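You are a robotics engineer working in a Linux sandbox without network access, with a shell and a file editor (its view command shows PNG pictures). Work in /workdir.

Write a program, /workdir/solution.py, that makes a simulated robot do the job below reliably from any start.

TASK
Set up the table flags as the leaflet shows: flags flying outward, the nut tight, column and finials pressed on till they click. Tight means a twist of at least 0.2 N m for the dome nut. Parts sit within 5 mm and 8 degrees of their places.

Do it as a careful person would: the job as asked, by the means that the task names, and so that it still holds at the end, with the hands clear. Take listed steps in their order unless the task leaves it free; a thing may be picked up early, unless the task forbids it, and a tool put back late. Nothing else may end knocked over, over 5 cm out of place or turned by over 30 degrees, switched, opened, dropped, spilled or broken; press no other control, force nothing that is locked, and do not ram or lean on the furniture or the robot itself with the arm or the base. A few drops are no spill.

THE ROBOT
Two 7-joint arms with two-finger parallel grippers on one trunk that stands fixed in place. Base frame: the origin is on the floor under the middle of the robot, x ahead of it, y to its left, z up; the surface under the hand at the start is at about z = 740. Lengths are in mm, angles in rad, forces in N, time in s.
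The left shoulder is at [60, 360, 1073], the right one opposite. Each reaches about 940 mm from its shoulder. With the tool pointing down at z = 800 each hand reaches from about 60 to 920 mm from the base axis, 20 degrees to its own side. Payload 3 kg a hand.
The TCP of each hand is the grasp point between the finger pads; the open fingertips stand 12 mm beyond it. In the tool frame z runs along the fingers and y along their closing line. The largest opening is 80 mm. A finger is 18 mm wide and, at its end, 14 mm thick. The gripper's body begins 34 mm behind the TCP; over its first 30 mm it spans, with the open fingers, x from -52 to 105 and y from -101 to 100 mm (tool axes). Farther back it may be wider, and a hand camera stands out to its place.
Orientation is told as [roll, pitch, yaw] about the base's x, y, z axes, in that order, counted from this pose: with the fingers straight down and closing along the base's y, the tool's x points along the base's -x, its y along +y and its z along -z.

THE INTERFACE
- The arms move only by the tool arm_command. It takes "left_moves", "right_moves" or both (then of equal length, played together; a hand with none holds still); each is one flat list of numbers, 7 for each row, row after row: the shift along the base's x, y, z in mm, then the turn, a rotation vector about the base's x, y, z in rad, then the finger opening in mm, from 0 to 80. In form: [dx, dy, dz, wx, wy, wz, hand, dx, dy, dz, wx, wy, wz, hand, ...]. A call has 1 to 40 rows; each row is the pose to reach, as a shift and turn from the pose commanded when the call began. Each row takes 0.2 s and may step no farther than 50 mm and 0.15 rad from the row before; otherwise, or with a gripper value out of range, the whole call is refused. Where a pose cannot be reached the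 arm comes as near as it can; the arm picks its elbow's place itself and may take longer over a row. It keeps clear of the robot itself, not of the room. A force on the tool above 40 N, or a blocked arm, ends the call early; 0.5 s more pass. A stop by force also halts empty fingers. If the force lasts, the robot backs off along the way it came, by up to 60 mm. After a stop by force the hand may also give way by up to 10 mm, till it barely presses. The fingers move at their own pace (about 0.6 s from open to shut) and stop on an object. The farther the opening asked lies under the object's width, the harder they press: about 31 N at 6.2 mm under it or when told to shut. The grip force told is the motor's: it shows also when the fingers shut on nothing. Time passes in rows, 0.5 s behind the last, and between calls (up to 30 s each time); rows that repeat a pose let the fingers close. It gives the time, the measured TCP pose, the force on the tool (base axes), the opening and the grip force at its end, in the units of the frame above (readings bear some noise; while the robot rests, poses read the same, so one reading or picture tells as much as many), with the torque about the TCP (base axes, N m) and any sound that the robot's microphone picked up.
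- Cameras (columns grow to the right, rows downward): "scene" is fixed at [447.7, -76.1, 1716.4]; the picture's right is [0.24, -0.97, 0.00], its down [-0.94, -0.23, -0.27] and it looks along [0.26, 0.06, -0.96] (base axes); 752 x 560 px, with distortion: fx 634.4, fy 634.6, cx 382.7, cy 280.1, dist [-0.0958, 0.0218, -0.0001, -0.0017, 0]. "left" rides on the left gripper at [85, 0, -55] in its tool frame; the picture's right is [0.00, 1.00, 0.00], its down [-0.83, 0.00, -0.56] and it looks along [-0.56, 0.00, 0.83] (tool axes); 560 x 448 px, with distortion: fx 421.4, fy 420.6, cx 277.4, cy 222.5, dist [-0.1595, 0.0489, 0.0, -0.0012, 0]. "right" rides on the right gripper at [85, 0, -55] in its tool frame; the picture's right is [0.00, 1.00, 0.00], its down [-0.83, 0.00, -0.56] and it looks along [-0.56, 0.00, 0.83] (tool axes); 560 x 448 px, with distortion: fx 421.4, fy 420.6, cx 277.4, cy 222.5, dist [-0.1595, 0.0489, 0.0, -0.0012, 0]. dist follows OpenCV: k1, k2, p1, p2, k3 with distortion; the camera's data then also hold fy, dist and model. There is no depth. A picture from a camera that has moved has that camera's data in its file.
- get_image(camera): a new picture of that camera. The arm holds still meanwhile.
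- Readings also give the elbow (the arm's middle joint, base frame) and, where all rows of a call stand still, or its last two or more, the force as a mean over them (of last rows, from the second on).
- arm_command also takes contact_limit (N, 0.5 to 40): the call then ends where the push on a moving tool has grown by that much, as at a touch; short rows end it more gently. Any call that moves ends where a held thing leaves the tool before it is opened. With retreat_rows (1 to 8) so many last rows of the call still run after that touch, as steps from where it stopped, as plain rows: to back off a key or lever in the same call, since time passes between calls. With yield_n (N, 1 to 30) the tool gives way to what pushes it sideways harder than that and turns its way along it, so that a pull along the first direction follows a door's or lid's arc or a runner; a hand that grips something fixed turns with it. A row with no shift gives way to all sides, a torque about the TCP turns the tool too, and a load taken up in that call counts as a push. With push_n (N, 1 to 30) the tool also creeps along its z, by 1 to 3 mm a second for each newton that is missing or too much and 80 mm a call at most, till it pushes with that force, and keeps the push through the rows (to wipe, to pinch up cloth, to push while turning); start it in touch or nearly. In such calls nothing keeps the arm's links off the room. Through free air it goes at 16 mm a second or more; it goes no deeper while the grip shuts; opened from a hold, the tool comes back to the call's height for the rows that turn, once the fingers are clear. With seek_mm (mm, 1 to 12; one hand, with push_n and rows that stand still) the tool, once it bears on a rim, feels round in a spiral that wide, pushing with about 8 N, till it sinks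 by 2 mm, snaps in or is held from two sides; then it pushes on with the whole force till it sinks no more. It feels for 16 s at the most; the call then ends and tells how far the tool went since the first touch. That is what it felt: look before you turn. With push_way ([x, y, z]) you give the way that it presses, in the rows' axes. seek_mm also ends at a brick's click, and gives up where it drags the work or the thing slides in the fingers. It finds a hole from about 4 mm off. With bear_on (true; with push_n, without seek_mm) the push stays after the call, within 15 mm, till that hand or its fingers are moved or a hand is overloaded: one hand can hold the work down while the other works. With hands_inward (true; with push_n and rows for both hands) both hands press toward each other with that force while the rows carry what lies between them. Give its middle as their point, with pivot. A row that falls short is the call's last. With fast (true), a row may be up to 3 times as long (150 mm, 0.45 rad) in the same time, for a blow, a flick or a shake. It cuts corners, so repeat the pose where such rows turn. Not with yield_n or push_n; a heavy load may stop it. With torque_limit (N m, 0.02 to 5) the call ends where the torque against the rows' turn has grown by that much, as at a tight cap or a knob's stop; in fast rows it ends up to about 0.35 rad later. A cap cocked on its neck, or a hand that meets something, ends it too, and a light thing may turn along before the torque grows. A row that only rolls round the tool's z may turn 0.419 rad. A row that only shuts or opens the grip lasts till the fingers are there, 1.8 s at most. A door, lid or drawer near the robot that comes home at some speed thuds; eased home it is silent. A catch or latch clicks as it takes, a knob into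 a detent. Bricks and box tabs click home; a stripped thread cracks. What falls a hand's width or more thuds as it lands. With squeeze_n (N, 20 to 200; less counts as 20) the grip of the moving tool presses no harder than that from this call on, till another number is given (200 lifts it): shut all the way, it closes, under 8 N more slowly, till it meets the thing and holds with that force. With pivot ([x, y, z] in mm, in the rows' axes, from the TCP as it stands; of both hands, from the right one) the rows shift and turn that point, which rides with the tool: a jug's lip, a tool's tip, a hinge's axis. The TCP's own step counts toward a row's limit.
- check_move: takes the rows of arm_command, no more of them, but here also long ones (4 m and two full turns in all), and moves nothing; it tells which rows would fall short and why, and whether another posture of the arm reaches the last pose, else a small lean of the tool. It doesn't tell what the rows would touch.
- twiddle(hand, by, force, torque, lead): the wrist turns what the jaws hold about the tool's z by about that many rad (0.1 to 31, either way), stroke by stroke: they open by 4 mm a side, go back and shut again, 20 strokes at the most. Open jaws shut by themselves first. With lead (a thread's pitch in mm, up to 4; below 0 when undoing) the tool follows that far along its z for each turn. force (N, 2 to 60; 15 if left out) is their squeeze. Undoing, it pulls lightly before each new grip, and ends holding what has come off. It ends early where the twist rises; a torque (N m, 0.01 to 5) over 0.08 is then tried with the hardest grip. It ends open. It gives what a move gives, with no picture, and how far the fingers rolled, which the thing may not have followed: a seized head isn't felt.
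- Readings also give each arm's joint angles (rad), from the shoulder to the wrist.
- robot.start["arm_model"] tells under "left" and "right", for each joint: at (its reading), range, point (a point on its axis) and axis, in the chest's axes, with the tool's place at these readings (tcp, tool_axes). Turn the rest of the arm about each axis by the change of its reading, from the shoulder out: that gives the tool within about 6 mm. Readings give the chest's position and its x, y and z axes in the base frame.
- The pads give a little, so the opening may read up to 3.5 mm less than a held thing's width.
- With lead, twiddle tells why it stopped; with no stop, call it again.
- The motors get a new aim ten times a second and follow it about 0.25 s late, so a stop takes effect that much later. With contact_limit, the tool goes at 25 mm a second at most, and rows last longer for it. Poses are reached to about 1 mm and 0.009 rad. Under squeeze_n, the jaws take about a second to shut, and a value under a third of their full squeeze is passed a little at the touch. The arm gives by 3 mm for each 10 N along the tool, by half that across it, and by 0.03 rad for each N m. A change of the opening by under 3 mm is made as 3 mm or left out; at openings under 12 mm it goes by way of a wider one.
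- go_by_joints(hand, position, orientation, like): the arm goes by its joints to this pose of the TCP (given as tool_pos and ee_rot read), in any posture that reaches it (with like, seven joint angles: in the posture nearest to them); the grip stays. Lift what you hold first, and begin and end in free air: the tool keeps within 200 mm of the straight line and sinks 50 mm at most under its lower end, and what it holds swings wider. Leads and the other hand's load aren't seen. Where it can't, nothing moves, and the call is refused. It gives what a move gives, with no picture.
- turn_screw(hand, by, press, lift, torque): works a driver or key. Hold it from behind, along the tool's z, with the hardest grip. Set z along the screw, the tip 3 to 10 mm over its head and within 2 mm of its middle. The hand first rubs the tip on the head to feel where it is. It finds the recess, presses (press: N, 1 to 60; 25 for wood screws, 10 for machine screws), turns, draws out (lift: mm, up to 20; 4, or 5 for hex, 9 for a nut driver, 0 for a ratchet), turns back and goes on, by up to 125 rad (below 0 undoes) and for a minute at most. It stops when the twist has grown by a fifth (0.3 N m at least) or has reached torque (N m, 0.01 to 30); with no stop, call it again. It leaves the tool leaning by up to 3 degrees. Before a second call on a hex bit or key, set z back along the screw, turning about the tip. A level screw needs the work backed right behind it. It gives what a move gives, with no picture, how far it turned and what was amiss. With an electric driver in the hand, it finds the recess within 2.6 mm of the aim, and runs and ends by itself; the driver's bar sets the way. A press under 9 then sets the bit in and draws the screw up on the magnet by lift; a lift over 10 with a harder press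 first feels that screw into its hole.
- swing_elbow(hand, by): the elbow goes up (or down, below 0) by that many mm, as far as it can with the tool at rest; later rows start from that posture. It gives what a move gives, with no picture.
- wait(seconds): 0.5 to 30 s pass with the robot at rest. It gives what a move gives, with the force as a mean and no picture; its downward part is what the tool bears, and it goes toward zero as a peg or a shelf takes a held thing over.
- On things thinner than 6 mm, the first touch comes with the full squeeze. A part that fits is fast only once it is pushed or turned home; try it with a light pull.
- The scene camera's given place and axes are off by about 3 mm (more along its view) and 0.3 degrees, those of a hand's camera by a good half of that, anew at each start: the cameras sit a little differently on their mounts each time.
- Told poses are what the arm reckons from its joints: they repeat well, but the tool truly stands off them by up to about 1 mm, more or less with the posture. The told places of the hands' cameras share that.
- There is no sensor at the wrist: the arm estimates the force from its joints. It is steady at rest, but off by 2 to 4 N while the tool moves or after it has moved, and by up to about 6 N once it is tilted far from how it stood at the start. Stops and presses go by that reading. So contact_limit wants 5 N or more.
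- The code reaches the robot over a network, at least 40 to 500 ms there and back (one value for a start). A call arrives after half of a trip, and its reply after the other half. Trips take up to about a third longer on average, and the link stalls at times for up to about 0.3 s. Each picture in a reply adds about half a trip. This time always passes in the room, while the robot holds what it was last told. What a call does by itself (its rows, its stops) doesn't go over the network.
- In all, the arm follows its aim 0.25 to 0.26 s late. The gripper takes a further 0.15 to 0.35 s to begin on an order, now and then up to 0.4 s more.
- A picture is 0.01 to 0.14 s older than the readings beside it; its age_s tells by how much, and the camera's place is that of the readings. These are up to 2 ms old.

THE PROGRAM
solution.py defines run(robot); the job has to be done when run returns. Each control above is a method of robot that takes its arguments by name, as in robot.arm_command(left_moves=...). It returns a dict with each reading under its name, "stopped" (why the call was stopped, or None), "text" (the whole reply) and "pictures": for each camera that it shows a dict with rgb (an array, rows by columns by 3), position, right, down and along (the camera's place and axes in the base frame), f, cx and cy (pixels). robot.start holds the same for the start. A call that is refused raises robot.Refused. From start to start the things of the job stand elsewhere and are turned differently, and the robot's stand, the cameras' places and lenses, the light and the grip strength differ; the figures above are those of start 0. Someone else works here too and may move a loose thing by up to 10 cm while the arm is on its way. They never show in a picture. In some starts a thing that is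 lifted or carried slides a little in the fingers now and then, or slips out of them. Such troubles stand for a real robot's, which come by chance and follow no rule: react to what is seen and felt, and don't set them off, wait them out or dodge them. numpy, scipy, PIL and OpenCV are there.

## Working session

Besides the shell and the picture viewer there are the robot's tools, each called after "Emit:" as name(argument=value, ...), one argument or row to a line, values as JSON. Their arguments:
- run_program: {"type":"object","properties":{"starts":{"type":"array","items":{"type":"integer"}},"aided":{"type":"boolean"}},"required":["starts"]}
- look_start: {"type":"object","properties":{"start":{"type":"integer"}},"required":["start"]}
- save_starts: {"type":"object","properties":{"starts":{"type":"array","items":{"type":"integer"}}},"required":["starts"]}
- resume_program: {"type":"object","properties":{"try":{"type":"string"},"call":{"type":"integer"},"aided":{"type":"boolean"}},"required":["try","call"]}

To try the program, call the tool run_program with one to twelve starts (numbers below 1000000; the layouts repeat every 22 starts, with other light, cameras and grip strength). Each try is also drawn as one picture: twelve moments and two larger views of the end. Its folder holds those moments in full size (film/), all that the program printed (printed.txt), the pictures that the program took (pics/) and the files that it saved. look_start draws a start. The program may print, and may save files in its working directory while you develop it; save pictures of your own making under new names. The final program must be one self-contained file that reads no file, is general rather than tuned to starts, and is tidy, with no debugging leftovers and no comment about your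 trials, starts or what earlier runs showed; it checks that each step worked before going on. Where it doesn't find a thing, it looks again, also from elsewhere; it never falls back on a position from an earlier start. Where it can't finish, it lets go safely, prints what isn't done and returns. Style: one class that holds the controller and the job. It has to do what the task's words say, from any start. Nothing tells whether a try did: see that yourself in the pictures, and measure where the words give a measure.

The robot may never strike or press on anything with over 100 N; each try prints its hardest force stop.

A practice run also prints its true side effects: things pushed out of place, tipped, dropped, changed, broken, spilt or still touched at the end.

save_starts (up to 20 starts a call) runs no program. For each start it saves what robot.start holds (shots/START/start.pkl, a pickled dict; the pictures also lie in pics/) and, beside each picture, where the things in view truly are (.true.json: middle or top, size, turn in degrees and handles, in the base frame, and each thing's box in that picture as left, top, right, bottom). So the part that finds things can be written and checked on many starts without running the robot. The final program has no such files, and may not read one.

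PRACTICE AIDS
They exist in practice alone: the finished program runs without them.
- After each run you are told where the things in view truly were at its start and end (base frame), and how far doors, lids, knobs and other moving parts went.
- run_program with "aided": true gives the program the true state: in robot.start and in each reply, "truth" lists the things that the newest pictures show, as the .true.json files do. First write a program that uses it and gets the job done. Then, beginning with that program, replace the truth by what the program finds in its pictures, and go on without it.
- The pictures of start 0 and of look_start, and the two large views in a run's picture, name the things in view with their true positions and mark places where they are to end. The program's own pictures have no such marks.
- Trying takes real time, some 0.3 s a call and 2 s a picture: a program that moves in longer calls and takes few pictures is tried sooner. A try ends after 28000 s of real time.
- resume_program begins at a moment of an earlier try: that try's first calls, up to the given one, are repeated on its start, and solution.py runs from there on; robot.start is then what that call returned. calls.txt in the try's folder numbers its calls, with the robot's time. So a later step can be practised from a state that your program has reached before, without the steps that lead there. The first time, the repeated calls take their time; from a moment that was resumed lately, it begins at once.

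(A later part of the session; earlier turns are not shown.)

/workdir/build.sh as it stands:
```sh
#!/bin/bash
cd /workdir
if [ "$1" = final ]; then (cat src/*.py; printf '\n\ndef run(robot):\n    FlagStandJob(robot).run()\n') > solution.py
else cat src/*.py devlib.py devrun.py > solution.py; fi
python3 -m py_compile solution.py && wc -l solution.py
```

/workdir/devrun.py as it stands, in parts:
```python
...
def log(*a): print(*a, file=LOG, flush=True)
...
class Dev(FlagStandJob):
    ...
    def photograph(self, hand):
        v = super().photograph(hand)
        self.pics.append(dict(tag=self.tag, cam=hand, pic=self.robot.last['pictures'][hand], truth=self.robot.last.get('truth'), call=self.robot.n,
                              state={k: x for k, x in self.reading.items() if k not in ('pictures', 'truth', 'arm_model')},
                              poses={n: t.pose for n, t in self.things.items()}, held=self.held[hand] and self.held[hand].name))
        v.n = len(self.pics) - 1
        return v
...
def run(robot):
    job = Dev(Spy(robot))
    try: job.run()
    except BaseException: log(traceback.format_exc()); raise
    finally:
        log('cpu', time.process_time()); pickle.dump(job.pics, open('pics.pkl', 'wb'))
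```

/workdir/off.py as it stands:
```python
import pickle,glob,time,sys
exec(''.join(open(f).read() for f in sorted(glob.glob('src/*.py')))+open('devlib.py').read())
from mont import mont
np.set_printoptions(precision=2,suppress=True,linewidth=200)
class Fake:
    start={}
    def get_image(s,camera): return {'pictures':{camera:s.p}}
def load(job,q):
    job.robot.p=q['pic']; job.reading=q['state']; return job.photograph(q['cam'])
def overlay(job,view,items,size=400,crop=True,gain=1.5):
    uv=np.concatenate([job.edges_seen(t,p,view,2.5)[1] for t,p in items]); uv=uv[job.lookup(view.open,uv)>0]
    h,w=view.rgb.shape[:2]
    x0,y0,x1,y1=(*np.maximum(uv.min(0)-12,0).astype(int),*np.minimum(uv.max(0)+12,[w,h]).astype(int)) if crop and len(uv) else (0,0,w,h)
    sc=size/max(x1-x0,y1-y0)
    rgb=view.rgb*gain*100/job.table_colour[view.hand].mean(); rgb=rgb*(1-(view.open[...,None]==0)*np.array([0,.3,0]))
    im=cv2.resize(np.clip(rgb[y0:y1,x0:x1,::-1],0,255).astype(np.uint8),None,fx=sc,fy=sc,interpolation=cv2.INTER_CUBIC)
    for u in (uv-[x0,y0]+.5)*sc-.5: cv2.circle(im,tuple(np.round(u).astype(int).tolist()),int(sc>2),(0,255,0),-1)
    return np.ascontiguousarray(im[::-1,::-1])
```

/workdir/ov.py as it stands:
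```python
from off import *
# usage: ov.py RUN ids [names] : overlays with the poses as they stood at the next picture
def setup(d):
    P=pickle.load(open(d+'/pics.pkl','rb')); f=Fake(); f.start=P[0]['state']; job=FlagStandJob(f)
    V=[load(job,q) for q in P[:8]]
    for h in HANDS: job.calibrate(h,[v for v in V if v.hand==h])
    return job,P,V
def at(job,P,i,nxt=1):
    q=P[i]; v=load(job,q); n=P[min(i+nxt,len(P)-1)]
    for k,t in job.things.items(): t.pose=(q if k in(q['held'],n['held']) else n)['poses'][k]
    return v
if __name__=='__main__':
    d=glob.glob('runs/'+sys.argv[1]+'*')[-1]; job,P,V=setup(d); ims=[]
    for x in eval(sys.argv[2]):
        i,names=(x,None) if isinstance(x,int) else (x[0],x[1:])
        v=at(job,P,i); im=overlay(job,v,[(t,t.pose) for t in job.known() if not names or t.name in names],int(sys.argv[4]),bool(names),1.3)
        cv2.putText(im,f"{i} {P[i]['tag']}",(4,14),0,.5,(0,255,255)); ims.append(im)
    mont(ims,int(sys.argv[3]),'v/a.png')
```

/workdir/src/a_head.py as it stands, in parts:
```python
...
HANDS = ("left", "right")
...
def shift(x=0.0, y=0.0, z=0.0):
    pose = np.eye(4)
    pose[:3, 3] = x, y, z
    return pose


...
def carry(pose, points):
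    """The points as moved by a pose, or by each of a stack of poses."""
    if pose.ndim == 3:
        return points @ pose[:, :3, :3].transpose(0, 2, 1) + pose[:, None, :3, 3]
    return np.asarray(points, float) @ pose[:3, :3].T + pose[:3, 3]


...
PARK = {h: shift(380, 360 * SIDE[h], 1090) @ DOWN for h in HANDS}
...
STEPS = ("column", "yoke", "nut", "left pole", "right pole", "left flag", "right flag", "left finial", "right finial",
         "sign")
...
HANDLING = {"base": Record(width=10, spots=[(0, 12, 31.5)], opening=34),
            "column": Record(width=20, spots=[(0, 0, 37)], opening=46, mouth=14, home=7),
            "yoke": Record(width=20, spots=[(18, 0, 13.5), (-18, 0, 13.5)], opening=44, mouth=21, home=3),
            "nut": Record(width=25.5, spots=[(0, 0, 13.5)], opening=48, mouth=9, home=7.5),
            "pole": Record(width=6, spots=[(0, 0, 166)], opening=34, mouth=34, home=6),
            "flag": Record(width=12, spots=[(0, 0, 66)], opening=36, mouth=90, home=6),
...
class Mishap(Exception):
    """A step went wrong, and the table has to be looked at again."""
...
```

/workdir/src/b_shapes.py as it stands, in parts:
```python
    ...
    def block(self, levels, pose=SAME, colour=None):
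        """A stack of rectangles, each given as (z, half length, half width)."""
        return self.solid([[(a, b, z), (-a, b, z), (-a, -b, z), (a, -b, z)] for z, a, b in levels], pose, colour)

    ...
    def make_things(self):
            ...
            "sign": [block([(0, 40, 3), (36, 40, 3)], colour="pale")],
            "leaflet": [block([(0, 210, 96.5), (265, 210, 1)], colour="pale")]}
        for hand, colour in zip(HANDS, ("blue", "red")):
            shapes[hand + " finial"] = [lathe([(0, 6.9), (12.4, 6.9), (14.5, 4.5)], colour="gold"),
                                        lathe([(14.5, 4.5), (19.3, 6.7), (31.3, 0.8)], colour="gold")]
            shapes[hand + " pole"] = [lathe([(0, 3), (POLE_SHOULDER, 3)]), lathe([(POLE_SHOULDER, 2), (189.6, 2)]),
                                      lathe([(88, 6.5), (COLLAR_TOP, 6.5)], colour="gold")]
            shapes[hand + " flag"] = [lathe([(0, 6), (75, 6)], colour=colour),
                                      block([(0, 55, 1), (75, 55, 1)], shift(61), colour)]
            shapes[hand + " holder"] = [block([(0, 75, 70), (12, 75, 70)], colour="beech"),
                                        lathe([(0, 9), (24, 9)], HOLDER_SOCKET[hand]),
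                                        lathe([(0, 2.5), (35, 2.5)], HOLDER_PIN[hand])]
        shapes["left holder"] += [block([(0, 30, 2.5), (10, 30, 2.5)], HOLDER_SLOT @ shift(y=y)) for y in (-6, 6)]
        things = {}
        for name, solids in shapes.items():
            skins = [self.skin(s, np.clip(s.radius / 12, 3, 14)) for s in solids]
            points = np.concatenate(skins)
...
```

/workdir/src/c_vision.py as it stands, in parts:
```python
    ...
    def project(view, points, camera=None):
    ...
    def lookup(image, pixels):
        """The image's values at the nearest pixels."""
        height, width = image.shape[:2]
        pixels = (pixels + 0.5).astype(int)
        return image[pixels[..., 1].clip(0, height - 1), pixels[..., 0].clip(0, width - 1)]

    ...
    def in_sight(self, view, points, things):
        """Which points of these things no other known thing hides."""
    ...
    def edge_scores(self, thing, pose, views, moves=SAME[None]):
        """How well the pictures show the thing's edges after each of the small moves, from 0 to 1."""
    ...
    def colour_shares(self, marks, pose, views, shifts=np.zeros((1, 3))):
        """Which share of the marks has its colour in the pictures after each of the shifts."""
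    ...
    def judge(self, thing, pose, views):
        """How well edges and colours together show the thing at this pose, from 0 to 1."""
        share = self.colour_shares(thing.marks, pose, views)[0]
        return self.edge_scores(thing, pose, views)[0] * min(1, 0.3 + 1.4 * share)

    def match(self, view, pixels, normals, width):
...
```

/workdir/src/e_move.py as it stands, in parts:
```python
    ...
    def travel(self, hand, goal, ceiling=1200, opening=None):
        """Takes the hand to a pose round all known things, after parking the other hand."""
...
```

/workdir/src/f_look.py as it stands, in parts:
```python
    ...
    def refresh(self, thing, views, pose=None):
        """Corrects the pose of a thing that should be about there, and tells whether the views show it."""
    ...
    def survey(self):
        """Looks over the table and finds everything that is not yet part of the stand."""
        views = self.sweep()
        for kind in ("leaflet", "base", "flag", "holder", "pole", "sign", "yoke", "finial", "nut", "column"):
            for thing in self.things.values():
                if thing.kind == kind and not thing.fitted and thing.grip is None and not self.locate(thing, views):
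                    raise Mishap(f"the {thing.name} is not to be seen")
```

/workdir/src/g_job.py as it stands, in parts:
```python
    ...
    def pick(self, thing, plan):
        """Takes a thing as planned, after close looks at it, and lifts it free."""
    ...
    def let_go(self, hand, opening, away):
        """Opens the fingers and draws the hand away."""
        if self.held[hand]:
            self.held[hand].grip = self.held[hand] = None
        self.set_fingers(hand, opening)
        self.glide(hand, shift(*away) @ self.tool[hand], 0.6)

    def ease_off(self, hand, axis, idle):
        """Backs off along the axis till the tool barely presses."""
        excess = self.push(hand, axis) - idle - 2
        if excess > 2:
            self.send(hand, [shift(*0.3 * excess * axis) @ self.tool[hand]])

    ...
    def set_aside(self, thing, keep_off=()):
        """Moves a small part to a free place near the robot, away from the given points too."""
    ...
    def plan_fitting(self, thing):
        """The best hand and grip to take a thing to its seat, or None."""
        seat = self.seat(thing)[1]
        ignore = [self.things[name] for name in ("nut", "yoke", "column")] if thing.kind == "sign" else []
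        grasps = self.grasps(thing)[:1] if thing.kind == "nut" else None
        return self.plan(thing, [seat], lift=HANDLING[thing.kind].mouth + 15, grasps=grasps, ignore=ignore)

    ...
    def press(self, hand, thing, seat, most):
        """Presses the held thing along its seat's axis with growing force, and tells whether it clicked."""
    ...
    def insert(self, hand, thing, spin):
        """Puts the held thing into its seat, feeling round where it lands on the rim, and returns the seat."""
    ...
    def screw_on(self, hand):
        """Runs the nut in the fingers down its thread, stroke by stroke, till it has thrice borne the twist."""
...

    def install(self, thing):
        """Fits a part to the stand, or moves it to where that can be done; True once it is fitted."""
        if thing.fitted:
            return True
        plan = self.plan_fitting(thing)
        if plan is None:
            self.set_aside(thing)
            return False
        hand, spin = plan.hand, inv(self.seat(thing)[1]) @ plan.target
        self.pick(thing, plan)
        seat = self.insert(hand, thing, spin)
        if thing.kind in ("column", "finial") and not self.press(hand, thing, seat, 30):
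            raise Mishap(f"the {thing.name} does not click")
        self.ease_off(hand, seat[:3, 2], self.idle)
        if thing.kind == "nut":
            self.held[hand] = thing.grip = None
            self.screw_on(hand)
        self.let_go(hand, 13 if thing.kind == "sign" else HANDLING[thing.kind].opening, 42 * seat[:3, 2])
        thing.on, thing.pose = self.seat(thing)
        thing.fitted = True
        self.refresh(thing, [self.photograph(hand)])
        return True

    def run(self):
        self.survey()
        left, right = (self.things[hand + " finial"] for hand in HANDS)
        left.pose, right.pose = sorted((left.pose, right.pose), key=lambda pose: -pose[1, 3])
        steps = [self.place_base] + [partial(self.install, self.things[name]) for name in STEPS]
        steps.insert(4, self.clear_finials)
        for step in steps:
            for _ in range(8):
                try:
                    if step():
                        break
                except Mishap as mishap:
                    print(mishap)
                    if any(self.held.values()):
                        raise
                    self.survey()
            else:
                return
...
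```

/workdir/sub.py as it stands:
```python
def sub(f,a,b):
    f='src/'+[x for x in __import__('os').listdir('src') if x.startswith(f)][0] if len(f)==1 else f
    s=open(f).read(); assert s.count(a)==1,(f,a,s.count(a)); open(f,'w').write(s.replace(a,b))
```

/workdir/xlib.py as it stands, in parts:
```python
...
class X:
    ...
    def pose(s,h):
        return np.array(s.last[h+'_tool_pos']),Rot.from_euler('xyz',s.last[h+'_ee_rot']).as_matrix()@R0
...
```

```bash
cd /workdir; cat > lg.sh <<'E'
#!/bin/bash
# lg.sh RUNPREFIX [from-pattern] [extra exclude]
grep -v "set_fingers\|locate\|stopped in row${3:+\\|$3}" runs/$1*/log.txt | cut -c1-190 | awk "/${2:-.}/{f=1} f"
E
chmod +x lg.sh; ./lg.sh 020 'screw_on' | head -120
```

```text
[110 p25 t211] screw_on(left)
    [110 p25 t211] roll(left, 119.74, 22, 0.33) -> [119.30,False]  [-1.3, -0.3, -0.6] 0.17 25.0 41.7 [741.8  23.8 833.7]
    [112 p25 t214] roll(left, -275.56) -> [-276.12,False]  [-1.9, 0.8, 0.6] -0.02 35.8 0.0 [742.1  24.1 834. ]
    [115 p25 t219] roll(left, 276.00, 22, 0.77) -> [276.06,False]  [-0.7, 0.6, -0.4] 0.05 24.6 42.2 [741.3  24.1 832.6]
    [117 p25 t225] roll(left, -276.65) -> [-277.32,False]  [-2.6, 0.6, 0.4] 0.03 35.5 0.1 [741.8  23.1 832.6]
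    [120 p25 t231] roll(left, 276.00, 22, 0.77) -> [276.29,False]  [-1.4, -1.5, 0.8] 0.04 24.6 42.2 [740.9  24.5 831.8]
    [122 p25 t236] roll(left, -276.65) -> [-277.09,False]  [-1.1, 1.0, 0.8] 0.12 35.5 0.0 [741.7  24.4 832.1]
    [125 p25 t242] roll(left, 276.00, 22, 0.77) -> [276.00,False]  [-0.9, 1.2, 0.2] 0.15 25.0 42.0 [740.7  24.2 831. ]
    [127 p25 t247] roll(left, -276.59) -> [-276.92,False]  [-1.5, -0.3, -0.4] 0.11 35.8 0.1 [741.2  24.6 831.5]
    [130 p25 t252] roll(left, 276.00, 22, 0.77) -> [276.23,False]  [-1.5, 2.5, -0.4] 0.21 25.0 41.8 [741.7  24.1 830. ]
    [132 p25 t257] roll(left, -276.47) -> [-276.86,False]  [0.9, 1.2, 0.9] 0.11 35.8 0.0 [741.7  23.2 830.3]
    [135 p25 t263] roll(left, 276.00, 22, 0.77) -> [276.18,False]  [-4.6, 1.8, 1.5] 0.06 25.0 41.7 [741.   24.5 830. ]
    [137 p25 t268] roll(left, -276.65) -> [-277.49,False]  [0.4, -0.6, 0.0] 0.15 35.8 0.1 [741.8  24.1 829.5]
    [140 p25 t273] roll(left, 276.00, 22, 0.77) -> [276.29,False]  [-0.8, -0.4, -0.6] 0.13 24.6 41.8 [741.5  24.5 829.2]
    [142 p25 t278] roll(left, -276.24) -> [-276.58,False]  [-1.7, -0.2, 0.4] 0.13 35.5 0.0 [742.2  24.7 829.2]
    [145 p25 t284] roll(left, 276.00, 22, 0.77) -> [276.18,False]  [3.0, 1.5, -0.9] 0.16 24.6 41.9 [741.9  23.7 828.7]
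    [147 p25 t289] roll(left, -276.65) -> [-277.27,False]  [-1.9, 2.4, -1.3] 0.15 35.5 0.1 [740.5  23.6 827.6]
    [150 p25 t295] roll(left, 37.46, 22, 0.10) -> [37.41,False]  [-5.8, 2.0, 1.0] 0.12 25.0 42.1 [740.9  24.  828.8]
    [151 p25 t296] roll(left, 60, 3, 0.17) -> [59.64,False]  [-3.1, 3.0, 2.2] 0.14 24.6 41.9 [741.2  24.4 828.8]
    [152 p25 t301] roll(left, 60, 3, 0.17) -> [31.17,True]  [0.7, 0.6, -1.1] 0.04 24.6 41.9 [742.   23.6 828.8]
    [154 p25 t306] roll(left, -20) -> [-20.63,False]  [-0.2, 0.9, -0.6] 0.08 35.5 0.0 [741.9  24.1 828.3]
    [157 p25 t309] roll(left, 60, 3, 0.17) -> [2.81,True]  [-0.3, -0.3, 1.2] 0.09 25.0 41.7 [742.1  23.5 828.4]
    [159 p25 t312] roll(left, -20) -> [-20.40,False]  [-1.0, -0.4, -1.4] 0.11 35.8 0.0 [742.3  23.6 828.3]
    [162 p25 t315] roll(left, 60, 3, 0.17) -> [14.73,True]  [0.1, 0.4, 0.4] -0.04 24.6 42.2 [741.3  24.5 828.3]
[163 p25 t317] let_go(left, 48, [ 0. -0. 42.])
    [166 p26 t320] refresh(nut, [rec]) -> True  nut s=0.43 err [ 0.2 -0.9 -0. ] 0.3
[166 p26 t320] install(left pole)
[166 p26 t320] pick(left pole, plan(left,1.8,tilt 0))
    [171 p27 t328] refresh(left pole, [rec]) -> True  left pole s=0.44 err [-0.3 -0.5 -0. ] -0.1
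    [171 p27 t328] feel(left, [779.1 199.9 939.9]/162, 10, 4) -> False  [-1.4, -0.1, 0.6] 0.26 33.6 0.1 [778.8 199.9 940. ]
    [173 p28 t330] refresh(left pole, [rec,rec]) -> True  left pole s=0.48 err [-0.1 -0.6 -0.1] -0.1
    [173 p28 t330] feel(left, [779.3 200.5 917.9]/162, 10, 4) -> False  [-0.5, -0.2, 1.0] 0.22 33.6 0.0 [779.  200.2 917.8]
    [175 p28 t334] feel(left, [780.2 199.1 954.3]/162, 20, 3) -> False  [-0.4, 0.1, -1.6] -0.05 5.1 42.4 [779.3 199.6 953.8]
[176 p28 t337] insert(left, left pole, [0. 0. 0.]/-105)
    [181 p30 t343] refit_grip(left, left pole, [rec,rec]) -> False  left pole s=0.63 err [ 0.  -0.2 -0.8] 0.0 [-1.1, -1.3, -1.8] 0.14 5.1 42.1 [ 745.4  129.1 1015.2]
    [181 p30 t343] refresh(yoke, [rec,rec]) -> True  yoke s=0.76 err [-0.3 -0.8 -0.7] 0.2
    [176 p28 t337] line_up(left, left pole, [0. 0. 0.]/-105) -> [738.2  69.  808.6]/-11  [-1.1, -1.3, -1.8] 0.14 5.1 42.1 [ 745.4  129.1 1015.2]
    [184 p30 t347] feel(left, [ 736.7  109.4 1000. ]/168, 7, 1) -> False  [-0.3, -0.9, -0.6] 0.34 5.1 42.2 [737.4 109.9 999.4]
    [185 p30 t349] feel(left, [736.9 104.4 976.5]/168, 7, 4) -> False  [0.5, -0.7, 0.5] 0.31 5.1 41.9 [736.6 104.  976.9]
    [186 p30 t351] feel(left, [737.  103.1 970.1]/168, 7, 1) -> False  [0.2, 2.1, 2.5] 0.19 5.1 41.4 [737.  103.3 971.5]
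    [181 p30 t343] lower(left, left pole, [738.2  69.  808.6]/-11) -> -0.17  [0.2, 2.1, 2.5] 0.19 5.1 41.4 [737.  103.3 971.5]
[187 p30 t353] let_go(left, 34, [-0.5  8.7 41.1])
    [190 p31 t356] refresh(left pole, [rec]) -> True  left pole s=0.53 err [-0.1 -0.6 -0.6] 0.2
[190 p31 t356] install(right pole)
[190 p31 t356] pick(right pole, plan(right,1.8,tilt 0))
    [194 p32 t366] refresh(right pole, [rec]) -> True  right pole s=0.53 err [-0.1 -0.2 -0.1] 0.2
    [194 p32 t366] feel(right, [ 699.3 -147.8  939.9]/-164, 10, 4) -> False  [2.2, -0.7, 0.9] 0.19 34.2 0.0 [ 699.5 -148.3  940.1]
    [196 p33 t368] refresh(right pole, [rec,rec]) -> True  right pole s=0.55 err [ 0.  -0.4 -0.1] 0.2
    [196 p33 t368] feel(right, [ 699.3 -147.4  917.9]/-164, 10, 4) -> False  [1.1, -0.3, 0.8] 0.12 34.2 0.1 [ 700.2 -147.4  917.8]
    [198 p33 t372] feel(right, [ 700.2 -148.4  953.9]/-164, 20, 3) -> False  [1.3, -0.6, -3.5] 0.07 5.4 42.8 [ 700.5 -147.8  954.2]
[199 p33 t375] insert(right, right pole, [-0.  0.  0.]/105)
    [203 p35 t379] refit_grip(right, right pole, [rec,rec]) -> False  right pole s=0.64 err [ 0.4  0.1 -0.8] 0.1 [0.4, -0.7, -2.1] -0.01 5.4 41.4 [ 741.7  -50.4 1020.9]
    [203 p35 t379] refresh(yoke, [rec,rec]) -> True  yoke s=0.77 err [ 1.1 -0.1 -0.7] 0.2
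    [199 p33 t375] line_up(right, right pole, [-0.  0.  0.]/105) -> [744.6 -19.9 808.6]/18  [0.4, -0.7, -2.1] -0.01 5.4 41.4 [ 741.7  -50.4 1020.9]
    [206 p35 t383] feel(right, [747.8 -60.1 999.6]/-162, 7, 1) -> False  [1.0, 0.5, 1.1] 0.17 5.4 42.3 [ 748.1  -60.5 1000. ]
    [207 p35 t385] feel(right, [747.5 -55.1 976.1]/-162, 7, 4) -> False  [2.2, -1.3, 1.7] 0.16 5.4 42.6 [747.7 -54.6 976.1]
    [208 p35 t387] feel(right, [747.4 -53.8 969.8]/-162, 7, 1) -> False  [1.4, -1.3, 4.7] 0.06 5.4 41.9 [747.7 -54.6 971.4]
    [203 p35 t379] lower(right, right pole, [744.6 -19.9 808.6]/18) -> 0.32  [1.4, -1.3, 4.7] 0.06 5.4 41.9 [747.7 -54.6 971.4]
[209 p35 t389] let_go(right, 34, [ 0.5 -8.7 41.1])
    [212 p36 t393] refresh(right pole, [rec]) -> True  right pole s=0.57 err [ 1.   0.  -0.8] 0.2
[212 p36 t393] install(left flag)
[212 p36 t393] pick(left flag, plan(left,5.5,tilt 0))
    [216 p37 t404] refresh(left flag, [rec]) -> True  left flag s=0.77 err [-0.2 -0.   0.4] -0.2
    [216 p37 t404] feel(left, [726.7 216.8 840. ]/72, 10, 4) -> False  [-1.1, -1.6, -0.5] 0.24 34.2 0.1 [726.8 216.1 840.1]
    [218 p38 t406] refresh(left flag, [rec,rec]) -> True  left flag s=0.77 err [-0.2  0.   0.5] -0.2
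    [218 p38 t406] feel(left, [726.7 216.8 818. ]/72, 10, 4) -> False  [-0.7, -0.6, -0.5] 0.25 34.2 0.1 [726.7 217.  817.7]
    [220 p38 t410] feel(left, [726.6 216.9 863.7]/72, 20, 3) -> False  [-0.8, 1.8, -0.9] -0.04 11.5 42.0 [726.8 217.  863.9]
[221 p38 t414] insert(left, left flag, [ 0. -0.  0.]/0)
    [227 p40 t422] refit_grip(left, left flag, [rec,rec]) -> False  left flag s=0.69 err [ 0.2 -0.1  0.5] 0.1 [-1.3, 1.1, -0.7] 0.15 11.5 42.5 [ 753.   127.6 1071.1]
    [227 p40 t422] refresh(left pole, [rec,rec]) -> True  left pole s=0.55 err [ 0.2  0.  -0.7] 0.2
    [221 p38 t414] line_up(left, left flag, [ 0. -0.  0.]/0) -> [737.1  91.1 906.2]/90  [-1.3, 1.1, -0.7] 0.15 11.5 42.5 [ 753.   127.6 1071.1]
    [230 p40 t426] feel(left, [ 735.   124.7 1053. ]/90, 7, 1) -> False  [-1.2, -1.1, -0.9] 0.16 11.5 41.3 [ 735.1  124.2 1052.9]
    [231 p40 t429] feel(left, [736.1 107.3 974.9]/90, 7, 4) -> False  [-1.5, -1.3, 0.7] 0.34 11.5 42.1 [736.3 107.4 974.4]
    [232 p40 t433] feel(left, [736.2 105.9 968.6]/90, 7, 1) -> False  [0.1, 0.4, 2.5] 0.39 11.5 41.5 [736.2 106.2 970.2]
    [227 p40 t422] lower(left, left flag, [737.1  91.1 906.2]/90) -> 0.16  [0.1, 0.4, 2.5] 0.39 11.5 41.5 [736.2 106.2 970.2]
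[233 p40 t435] let_go(left, 36, [-0.6  9.1 41. ])
    [236 p41 t438] refresh(left flag, [rec]) -> True  left flag s=0.72 err [-0.4  0.2  0.7] -0.1
[236 p41 t438] install(right flag)
[236 p41 t438] pick(right flag, plan(right,6.9,tilt 0))
    [241 p42 t450] refresh(right flag, [rec]) -> True  right flag s=0.65 err [-0.2 -0.9  0.1] 0.3
    [241 p42 t450] feel(right, [ 647.7 -125.8  840. ]/-104, 10, 4) -> False  [1.3, 0.0, 1.3] 0.13 34.2 0.1 [ 648.3 -125.6  840.6]
    [243 p43 t452] refresh(right flag, [rec,rec]) -> True  right flag s=0.66 err [-0.2 -0.9  0.2] 0.3
    [243 p43 t452] feel(right, [ 647.7 -125.6  818. ]/-104, 10, 4) -> False  [2.4, 0.6, 1.1] 0.18 34.2 0.0 [ 647.1 -125.8  817.5]
    [245 p43 t456] feel(right, [ 647.2 -125.8  863.6]/-104, 20, 3) -> False  [1.7, -0.2, -1.4] -0.01 11.5 42.6 [ 647.1 -126.3  864. ]
[246 p43 t460] insert(right, right flag, [ 0. -0.  0.]/0)
    [251 p45 t467] refit_grip(right, right flag, [rec,rec]) -> False  right flag s=0.59 err [ 0.3 -0.4  0.8] 0.2 [3.5, 2.2, -0.4] 0.25 11.5 41.7 [ 733.5  -80.1 1071.5]
    [251 p45 t467] refresh(right pole, [rec,rec]) -> True  right pole s=0.52 err [ 0.2  0.7 -0.6] 0.2
    [246 p43 t460] line_up(right, right flag, [ 0. -0.  0.]/0) -> [745.3 -41.4 906.3]/-90  [3.5, 2.2, -0.4] 0.25 11.5 41.7 [ 733.5  -80.1 1071.5]
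    [254 p45 t471] feel(right, [ 747.6  -75.2 1052.7]/-90, 7, 1) -> False  [2.2, 0.6, 1.2] 0.23 11.5 42.1 [ 747.6  -74.3 1052.4]
    [255 p45 t473] feel(right, [746.4 -57.5 974.7]/-90, 7, 4) -> False  [0.7, 1.7, 0.4] 0.11 11.5 41.7 [745.8 -57.7 974.3]
    [256 p45 t478] feel(right, [746.3 -56.1 968.4]/-90, 7, 1) -> False  [1.8, -2.0, 4.4] 0.15 11.5 42.0 [746.8 -56.7 970.2]
    [251 p45 t467] lower(right, right flag, [745.3 -41.4 906.3]/-90) -> 0.40  [1.8, -2.0, 4.4] 0.15 11.5 42.0 [746.8 -56.7 970.2]
[257 p45 t480] let_go(right, 36, [ 0.6 -9.3 41. ])
    [260 p46 t483] refresh(right flag, [rec]) -> True  right flag s=0.63 err [ 0.2 -0.7  0.4] 0.1
[260 p46 t483] install(left finial)
[260 p46 t483] pick(left finial, plan(left,2.7,tilt 0))
    [264 p47 t494] refresh(left finial, [rec]) -> True  left finial s=0.63 err [-1.3 -0.4  0.3] 0.3
    [264 p47 t494] feel(left, [583.7 238.6 777. ]/172, 10, 4) -> False  [-2.2, 0.1, 0.9] 0.23 36.5 0.0 [584.8 238.6 776.8]
    [266 p48 t496] refresh(left finial, [rec,rec]) -> True  left finial s=0.66 err [-1.4 -0.4  0.3] -0.5
    [266 p48 t496] feel(left, [583.6 238.6 755. ]/171, 10, 4) -> False  [-1.9, -0.3, 0.1] 0.16 36.5 0.1 [583.5 238.9 755.1]
    [268 p48 t499] feel(left, [583.4 239.  767. ]/170, 20, 3) -> False  [-1.9, -0.1, -1.1] 0.01 12.5 42.2 [582.8 239.1 767.2]
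[269 p48 t501] insert(left, left finial, [0. 0. 0.]/-150)
    [274 p50 t509] refit_grip(left, left finial, [rec,rec]) -> False  left finial s=0.42 err [ 0.3  0.  -1.3] -0.0 [-1.9, 0.6, -1.6] 0.12 12.5 42.1 [ 749.2  125.3 1020.7]
    [274 p50 t509] refresh(left pole, [rec,rec]) -> False  left pole s=0.24 err [ 0.2  0.  -0.7] 0.2
Traceback (most recent call last):
  File "solution.py", line 1285, in run
    try: job.run()
         ~~~~~~~^^
  File "solution.py", line 1197, in run
    if step():
       ~~~~^^
  File "solution.py", line 1272, in g
    t = time.process_time(); r = f(self, *a, **k); t = time.process_time() - t
                                 ~^^^^^^^^^^^^^^^
  File "solution.py", line 1175, in install
    seat = self.insert(hand, thing, spin)
  File "solution.py", line 1272, in g
    t = time.process_time(); r = f(self, *a, **k); t = time.process_time() - t
                                 ~^^^^^^^^^^^^^^^
  File "solution.py", line 1125, in insert
```

```bash
cd /workdir && python3 ov.py 020 "[48,49,(48,'left finial'),(49,'left pole','left flag')]" 2 560
```

```text
(no output)
```

View /workdir/v/a.png

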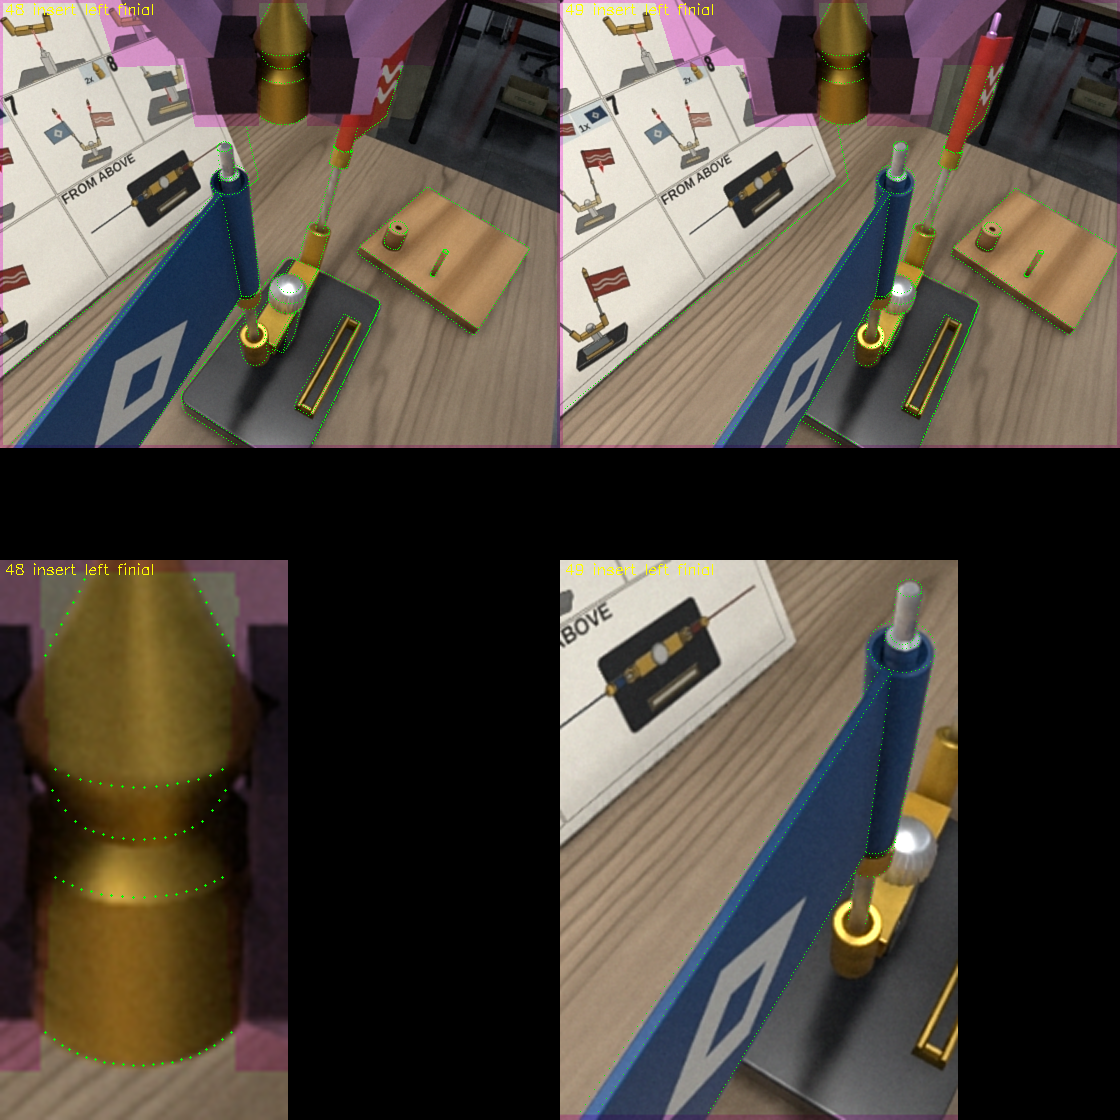

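```bash
cd /workdir && python3 - <<'E'
from sub import sub
sub('c','''        share = self.colour_shares(thing.marks, pose, views)[0]
        return self.edge_scores(thing, pose, views)[0] * min(1, 0.3 + 1.4 * share)
''','''        hits, count = 1, 2
        for (colour, points), view in product(thing.marks, views):
            points = carry(pose, points)
            pixels = self.project(view, points[self.in_sight(view, points, [thing])])
            hits += self.lookup(view.colours[colour], pixels).sum()
            count += self.lookup(view.open, pixels).sum()
        return self.edge_scores(thing, pose, views)[0] * min(1, 0.3 + 1.4 * hits / count)
''')
sub('b','block([(0, 55, 1), (75, 55, 1)], shift(61), colour)','block([(0, 55, 1.5), (75, 55, 1.5)], shift(61), colour)')
s=open('src/g_job.py').read()
a=s.index('    def install(')
s=s[:a]+'''    def install(self, thing):
        """Fits a part to the stand, or moves it to where that can be done; True once it is fitted."""
        if thing.fitted:
            return True
        if thing.grip is None:
            plan = self.plan_fitting(thing)
            if plan is None:
                self.set_aside(thing)
                return False
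            thing.spin = inv(self.seat(thing)[1]) @ plan.target
            self.pick(thing, plan)
        hand = next(hand for hand in HANDS if self.held[hand] is thing)
        seat = self.insert(hand, thing, thing.spin)
        if thing.kind in ("column", "finial") and not self.press(hand, thing, seat, 30):
            raise Mishap(f"the {thing.name} does not click")
        self.ease_off(hand, seat[:3, 2], self.idle)
        if thing.kind == "nut":
            self.held[hand] = thing.grip = None
            self.screw_on(hand)
        self.let_go(hand, 13 if thing.kind == "sign" else HANDLING[thing.kind].opening, 42 * seat[:3, 2])
        thing.on, thing.pose = self.seat(thing)
        thing.fitted = True
        self.refresh(thing, [self.photograph(hand)])
        return True

    def run(self):
        self.survey()
        left, right = (self.things[hand + " finial"] for hand in HANDS)
        left.pose, right.pose = sorted((left.pose, right.pose), key=lambda pose: -pose[1, 3])
        steps = [self.place_base] + [partial(self.install, self.things[name]) for name in STEPS]
        steps.insert(4, self.clear_finials)
        for step in steps:
            mishaps = 0
            for _ in range(8):
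                try:
                    if step():
                        break
                except Mishap as mishap:
                    print(mishap)
                    mishaps += 1
                    if any(self.held.values()) or mishaps > 1:
                        raise
                    self.survey()
            else:
                return
        for hand in HANDS:
            self.travel(hand, PARK[hand])
'''
open('src/g_job.py','w').write(s)
s=open('devrun.py').read().replace("except BaseException: log(traceback.format_exc()); raise","except Exception as e: log(traceback.format_exc()); print('FAILED', repr(e))"); open('devrun.py','w').write(s)
E
./build.sh
```

```text
1297 solution.py
```

Emit:
run_program(
  starts=[0,1,2,3,4,5],
  aided=true,
)

```text
start 0: the program ran to its end; ended at 777 s after 398 calls; force stops 0; side effects: none; picture: runs/021_start0/film.png
truly, at the start (base frame, mm): flag stand base middle [743.0, -61.0, 756.0], turned -142.0 degrees; two socket yoke middle [632.0, -236.0, 760.0], turned -66.0 degrees; flag pole middle [808.0, 89.0, 847.0], turned -101.0 degrees; blue flag middle [764.0, 150.0, 789.0], turned 79.0 degrees; flag pole middle [822.0, -203.0, 847.0], turned -85.0 degrees; red flag middle [772.0, -256.0, 789.0], turned -85.0 degrees; welcome sign middle [717.0, 154.0, 770.0], turned -101.0 degrees; square column middle [526.0, 90.0, 773.0], turned 148.0 degrees; dome nut middle [621.0, 159.0, 750.0], turned 22.0 degrees; spear finial middle [634.0, 97.0, 755.0], turned -100.0 degrees; spear finial middle [571.0, -263.0, 755.0], turned 167.0 degrees; flag holder middle [768.0, 144.0, 763.0], turned -101.0 degrees; flag holder middle [777.0, -250.0, 763.0], turned -85.0 degrees;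 thumb nut middle [655.0, 480.0, 748.0], turned 180.0 degrees; grooved post middle [775.0, 481.0, 834.0], turned -90.0 degrees
truly, at the end (base frame, mm): flag stand base middle [711.0, -72.0, 756.0], turned -90.0 degrees; two socket yoke middle [723.0, -72.0, 824.0], turned 89.0 degrees; flag pole middle [724.0, -7.0, 902.0], turned -75.0 degrees; blue flag middle [723.0, 56.0, 930.0], turned 91.0 degrees; flag pole middle [722.0, -138.0, 902.0], turned -107.0 degrees; red flag middle [720.0, -200.0, 930.0], turned -92.0 degrees; welcome sign middle [677.0, -72.0, 776.0], turned -90.0 degrees; square column middle [723.0, -73.0, 791.0], turned 90.0 degrees; dome nut middle [723.0, -73.0, 825.0], turned 123.0 degrees; spear finial middle [725.0, 15.0, 998.0], turned -134.0 degrees; spear finial middle [722.0, -160.0, 998.0], turned -134.0 degrees
the right arm has no free way

start 1: the program ran to its end; ended at 50 s after 21 calls; force stops 0; side effects: none; picture: runs/021_start1/film.png
truly, at the start (base frame, mm): flag stand base middle [746.0, -20.0, 756.0], turned 102.0 degrees; two socket yoke middle [580.0, -274.0, 760.0], turned 100.0 degrees; flag pole middle [720.0, 171.0, 847.0], turned -105.0 degrees; blue flag middle [680.0, 235.0, 789.0], turned 75.0 degrees; flag pole middle [794.0, -219.0, 847.0], turned -96.0 degrees; red flag middle [735.0, -261.0, 789.0], turned -96.0 degrees; welcome sign middle [634.0, 242.0, 770.0], turned -105.0 degrees; square column middle [545.0, 179.0, 773.0], turned -52.0 degrees; dome nut middle [616.0, 77.0, 750.0], turned -18.0 degrees; spear finial middle [560.0, 49.0, 755.0], turned -106.0 degrees; spear finial middle [569.0, -17.0, 755.0], turned -89.0 degrees; flag holder middle [684.0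, 229.0, 763.0], turned -105.0 degrees; flag holder middle [741.0, -256.0, 763.0], turned -96.0 degrees; grooved post middle [775.0, 531.0, 834.0], turned -90.0 degrees; thumb nut middle [655.0, 530.0, 748.0], turned 180.0 degrees
truly, at the end (base frame, mm): flag stand base middle [746.0, -20.0, 756.0], turned 102.0 degrees; two socket yoke middle [580.0, -274.0, 760.0], turned 100.0 degrees; flag pole middle [720.0, 171.0, 847.0], turned -105.0 degrees; blue flag middle [680.0, 235.0, 789.0], turned 75.0 degrees; flag pole middle [794.0, -219.0, 847.0], turned -96.0 degrees; red flag middle [735.0, -261.0, 789.0], turned -96.0 degrees; welcome sign middle [634.0, 242.0, 770.0], turned -105.0 degrees; square column middle [545.0, 179.0, 773.0], turned -52.0 degrees; dome nut middle [616.0, 77.0, 750.0], turned -18.0 degrees; spear finial middle [560.0, 49.0, 755.0], turned -106.0 degrees; spear finial middle [569.0, -17.0, 755.0], turned -89.0 degrees; flag holder middle [741.0, -256.0, 763.0], turned -96.0 degrees; leaflet middle [1009.0, -45.0, 873.0], turned -84.0 degrees
FAILED Mishap('the leaflet is not to be seen')

start 2: the program ran to its end; ended at 311 s after 194 calls; force stops 0; side effects: flag yoke is still touched; picture: runs/021_start2/film.png
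truly, at the start (base frame, mm): flag stand base middle [774.0, -84.0, 756.0], turned 19.0 degrees; two socket yoke middle [622.0, -8.0, 760.0], turned -95.0 degrees; flag pole middle [836.0, 132.0, 847.0], turned -51.0 degrees; blue flag middle [761.0, 138.0, 789.0], turned 129.0 degrees; flag pole middle [826.0, -284.0, 847.0], turned -110.0 degrees; red flag middle [759.0, -310.0, 789.0], turned -110.0 degrees; welcome sign middle [727.0, 104.0, 770.0], turned -51.0 degrees; square column middle [606.0, 106.0, 773.0], turned 114.0 degrees; dome nut middle [635.0, -332.0, 750.0], turned -26.0 degrees; spear finial middle [581.0, -41.0, 755.0], turned -129.0 degrees; spear finial middle [584.0, -173.0, 755.0], turned -164.0 degrees; flag holder middle [768.0, 137.0, 763.0], turned -51.0 degrees; grooved post middle [825.0, 481.0, 834.0], turned -90.0 degrees; flag holder middle [765.0, -307.0, 763.0], turned -110.0 degrees; thumb nut middle [705.0, 480.0, 748.0], turned 180.0 degrees
truly, at the end (base frame, mm): flag stand base middle [629.0, -165.0, 756.0], turned -90.0 degrees; two socket yoke middle [642.0, -177.0, 849.0], turned -90.0 degrees; flag pole middle [836.0, 132.0, 847.0], turned -51.0 degrees; blue flag middle [761.0, 138.0, 789.0], turned 129.0 degrees; flag pole middle [823.0, -287.0, 847.0], turned -104.0 degrees; red flag middle [757.0, -319.0, 789.0], turned -104.0 degrees; welcome sign middle [727.0, 104.0, 770.0], turned -51.0 degrees; square column middle [641.0, -165.0, 791.0], turned -90.0 degrees; dome nut middle [635.0, -332.0, 750.0], turned -26.0 degrees; spear finial middle [581.0, -41.0, 755.0], turned -129.0 degrees; spear finial middle [572.0, -173.0, 755.0], turned -164.0 degrees; flag holder middle [763.0, -315.0, 763.0], turned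 -104.0 degrees; flag holder middle [768.0, 137.0, 763.0], turned -51.0 degrees; leaflet middle [1085.0, -171.0, 873.0], turned -79.0 degrees
the yoke does not go in
FAILED Mishap('the yoke does not go in')

start 3: the program ran to its end; ended at 214 s after 93 calls; force stops 0; side effects: none; picture: runs/021_start3/film.png
truly, at the start (base frame, mm): flag stand base middle [818.0, 112.0, 756.0], turned -21.0 degrees; two socket yoke middle [913.0, 305.0, 760.0], turned -103.0 degrees; flag pole middle [822.0, 359.0, 847.0], turned -57.0 degrees; blue flag middle [748.0, 374.0, 789.0], turned 123.0 degrees; flag pole middle [782.0, -36.0, 847.0], turned -81.0 degrees; red flag middle [736.0, -91.0, 789.0], turned -81.0 degrees; welcome sign middle [711.0, 344.0, 770.0], turned -57.0 degrees; square column middle [621.0, 205.0, 773.0], turned -58.0 degrees; dome nut middle [610.0, 88.0, 750.0], turned 108.0 degrees; spear finial middle [675.0, 188.0, 755.0], turned -56.0 degrees; spear finial middle [614.0, 161.0, 755.0], turned -168.0 degrees; flag holder middle [755.0, 372.0, 763.0], turned -57.0 degrees
truly, at the end (base frame, mm): flag stand base middle [711.0, 103.0, 756.0], turned -120.0 degrees; two socket yoke middle [913.0, 305.0, 760.0], turned -103.0 degrees; flag pole middle [822.0, 359.0, 847.0], turned -57.0 degrees; blue flag middle [748.0, 374.0, 789.0], turned 123.0 degrees; flag pole middle [782.0, -36.0, 847.0], turned -81.0 degrees; red flag middle [736.0, -91.0, 789.0], turned -81.0 degrees; welcome sign middle [711.0, 344.0, 770.0], turned -57.0 degrees; square column middle [721.0, 97.0, 791.0], turned -30.0 degrees; dome nut middle [610.0, 88.0, 750.0], turned 108.0 degrees; spear finial middle [675.0, 188.0, 755.0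], turned -56.0 degrees; spear finial middle [614.0, 161.0, 755.0], turned -168.0 degrees; flag holder middle [740.0, -86.0, 763.0], turned -81.0 degrees
no hand can get at the yoke
no hand can get at the yoke
FAILED Mishap('no hand can get at the yoke')

start 4: the program ran to its end; ended at 55 s after 21 calls; force stops 0; side effects: none; picture: runs/021_start4/film.png
truly, at the start (base frame, mm): flag stand base middle [796.0, 68.0, 756.0], turned -169.0 degrees; two socket yoke middle [610.0, -1.0, 760.0], turned 92.0 degrees; flag pole middle [793.0, 287.0, 847.0], turned -61.0 degrees; blue flag middle [721.0, 307.0, 789.0], turned 119.0 degrees; flag pole middle [831.0, -113.0, 847.0], turned -118.0 degrees; red flag middle [761.0, -130.0, 789.0], turned -118.0 degrees; welcome sign middle [682.0, 280.0, 770.0], turned -61.0 degrees; square column middle [580.0, 231.0, 773.0], turned 140.0 degrees; dome nut middle [591.0, -89.0, 750.0], turned 91.0 degrees; spear finial middle [609.0, 93.0, 755.0], turned 85.0 degrees; spear finial middle [515.0, 58.0, 755.0], turned 119.0 degrees; flag holder middle [727.0, 305.0, 763.0], turned -61.0 degrees; flag holder middle [768.0, -128.0, 763.0], turned -118.0 degrees; grooved post middle [775.0, 631.0, 834.0], turned -90.0 degrees
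truly, at the end (base frame, mm): flag stand base middle [796.0, 68.0, 756.0], turned -169.0 degrees; two socket yoke middle [610.0, -1.0, 760.0], turned 92.0 degrees; flag pole middle [793.0, 287.0, 847.0], turned -61.0 degrees; blue flag middle [721.0, 307.0, 789.0], turned 119.0 degrees; flag pole middle [831.0, -113.0, 847.0], turned -118.0 degrees; red flag middle [761.0, -130.0, 789.0], turned -118.0 degrees; welcome sign middle [682.0, 280.0, 770.0], turned -61.0 degrees; square column middle [580.0, 231.0, 773.0], turned 140.0 degrees; dome nut middle [591.0, -89.0, 750.0], turned 91.0 degrees; spear finial middle [609.0, 93.0, 755.0], turned 85.0 degrees; spear finial middle [515.0, 58.0, 755.0], turned 119.0 degrees; flag holder middle [768.0, -128.0, 763.0], turned -118.0 degrees
FAILED Mishap('the leaflet is not to be seen')

start 5: the program ran to its end; ended at 50 s after 21 calls; force stops 0; side effects: none; picture: runs/021_start5/film.png
truly, at the start (base frame, mm): flag stand base middle [776.0, -31.0, 756.0], turned -180.0 degrees; two socket yoke middle [590.0, 121.0, 760.0], turned 112.0 degrees; flag pole middle [798.0, 145.0, 847.0], turned -87.0 degrees; blue flag middle [741.0, 194.0, 789.0], turned 93.0 degrees; flag pole middle [797.0, -208.0, 847.0], turned -77.0 degrees; red flag middle [755.0, -267.0, 789.0], turned -77.0 degrees; welcome sign middle [694.0, 187.0, 770.0], turned -87.0 degrees; square column middle [893.0, 91.0, 773.0], turned 139.0 degrees; dome nut middle [603.0, -136.0, 750.0], turned 81.0 degrees; spear finial middle [899.0, 149.0, 755.0], turned 69.0 degrees; spear finial middle [541.0, -108.0, 755.0], turned 7.0 degrees; flag holder middle [759.0, -261.0, 763.0], turned -77.0 degrees; flag holder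 middle [746.0, 190.0, 763.0], turned -87.0 degrees; grooved post middle [775.0, 481.0, 834.0], turned -90.0 degrees; thumb nut middle [655.0, 480.0, 748.0], turned -180.0 degrees; grooved post middle [775.0, 546.0, 834.0], turned -90.0 degrees
truly, at the end (base frame, mm): flag stand base middle [776.0, -31.0, 756.0], turned -180.0 degrees; two socket yoke middle [590.0, 121.0, 760.0], turned 112.0 degrees; flag pole middle [798.0, 145.0, 847.0], turned -87.0 degrees; blue flag middle [741.0, 194.0, 789.0], turned 93.0 degrees; flag pole middle [797.0, -208.0, 847.0], turned -77.0 degrees; red flag middle [755.0, -267.0, 789.0], turned -77.0 degrees; welcome sign middle [694.0, 187.0, 770.0], turned -87.0 degrees; square column middle [893.0, 91.0, 773.0], turned 139.0 degrees; dome nut middle [603.0, -136.0, 750.0], turned 81.0 degrees; spear finial middle [899.0, 149.0, 755.0], turned 69.0 degrees; spear finial middle [541.0, -108.0, 755.0], turned 7.0 degrees; flag holder middle [759.0, -261.0, 763.0], turned -77.0 degrees; leaflet middle [1045.0, -53.0, 873.0], turned -83.0 degrees
FAILED Mishap('the leaflet is not to be seen')
```

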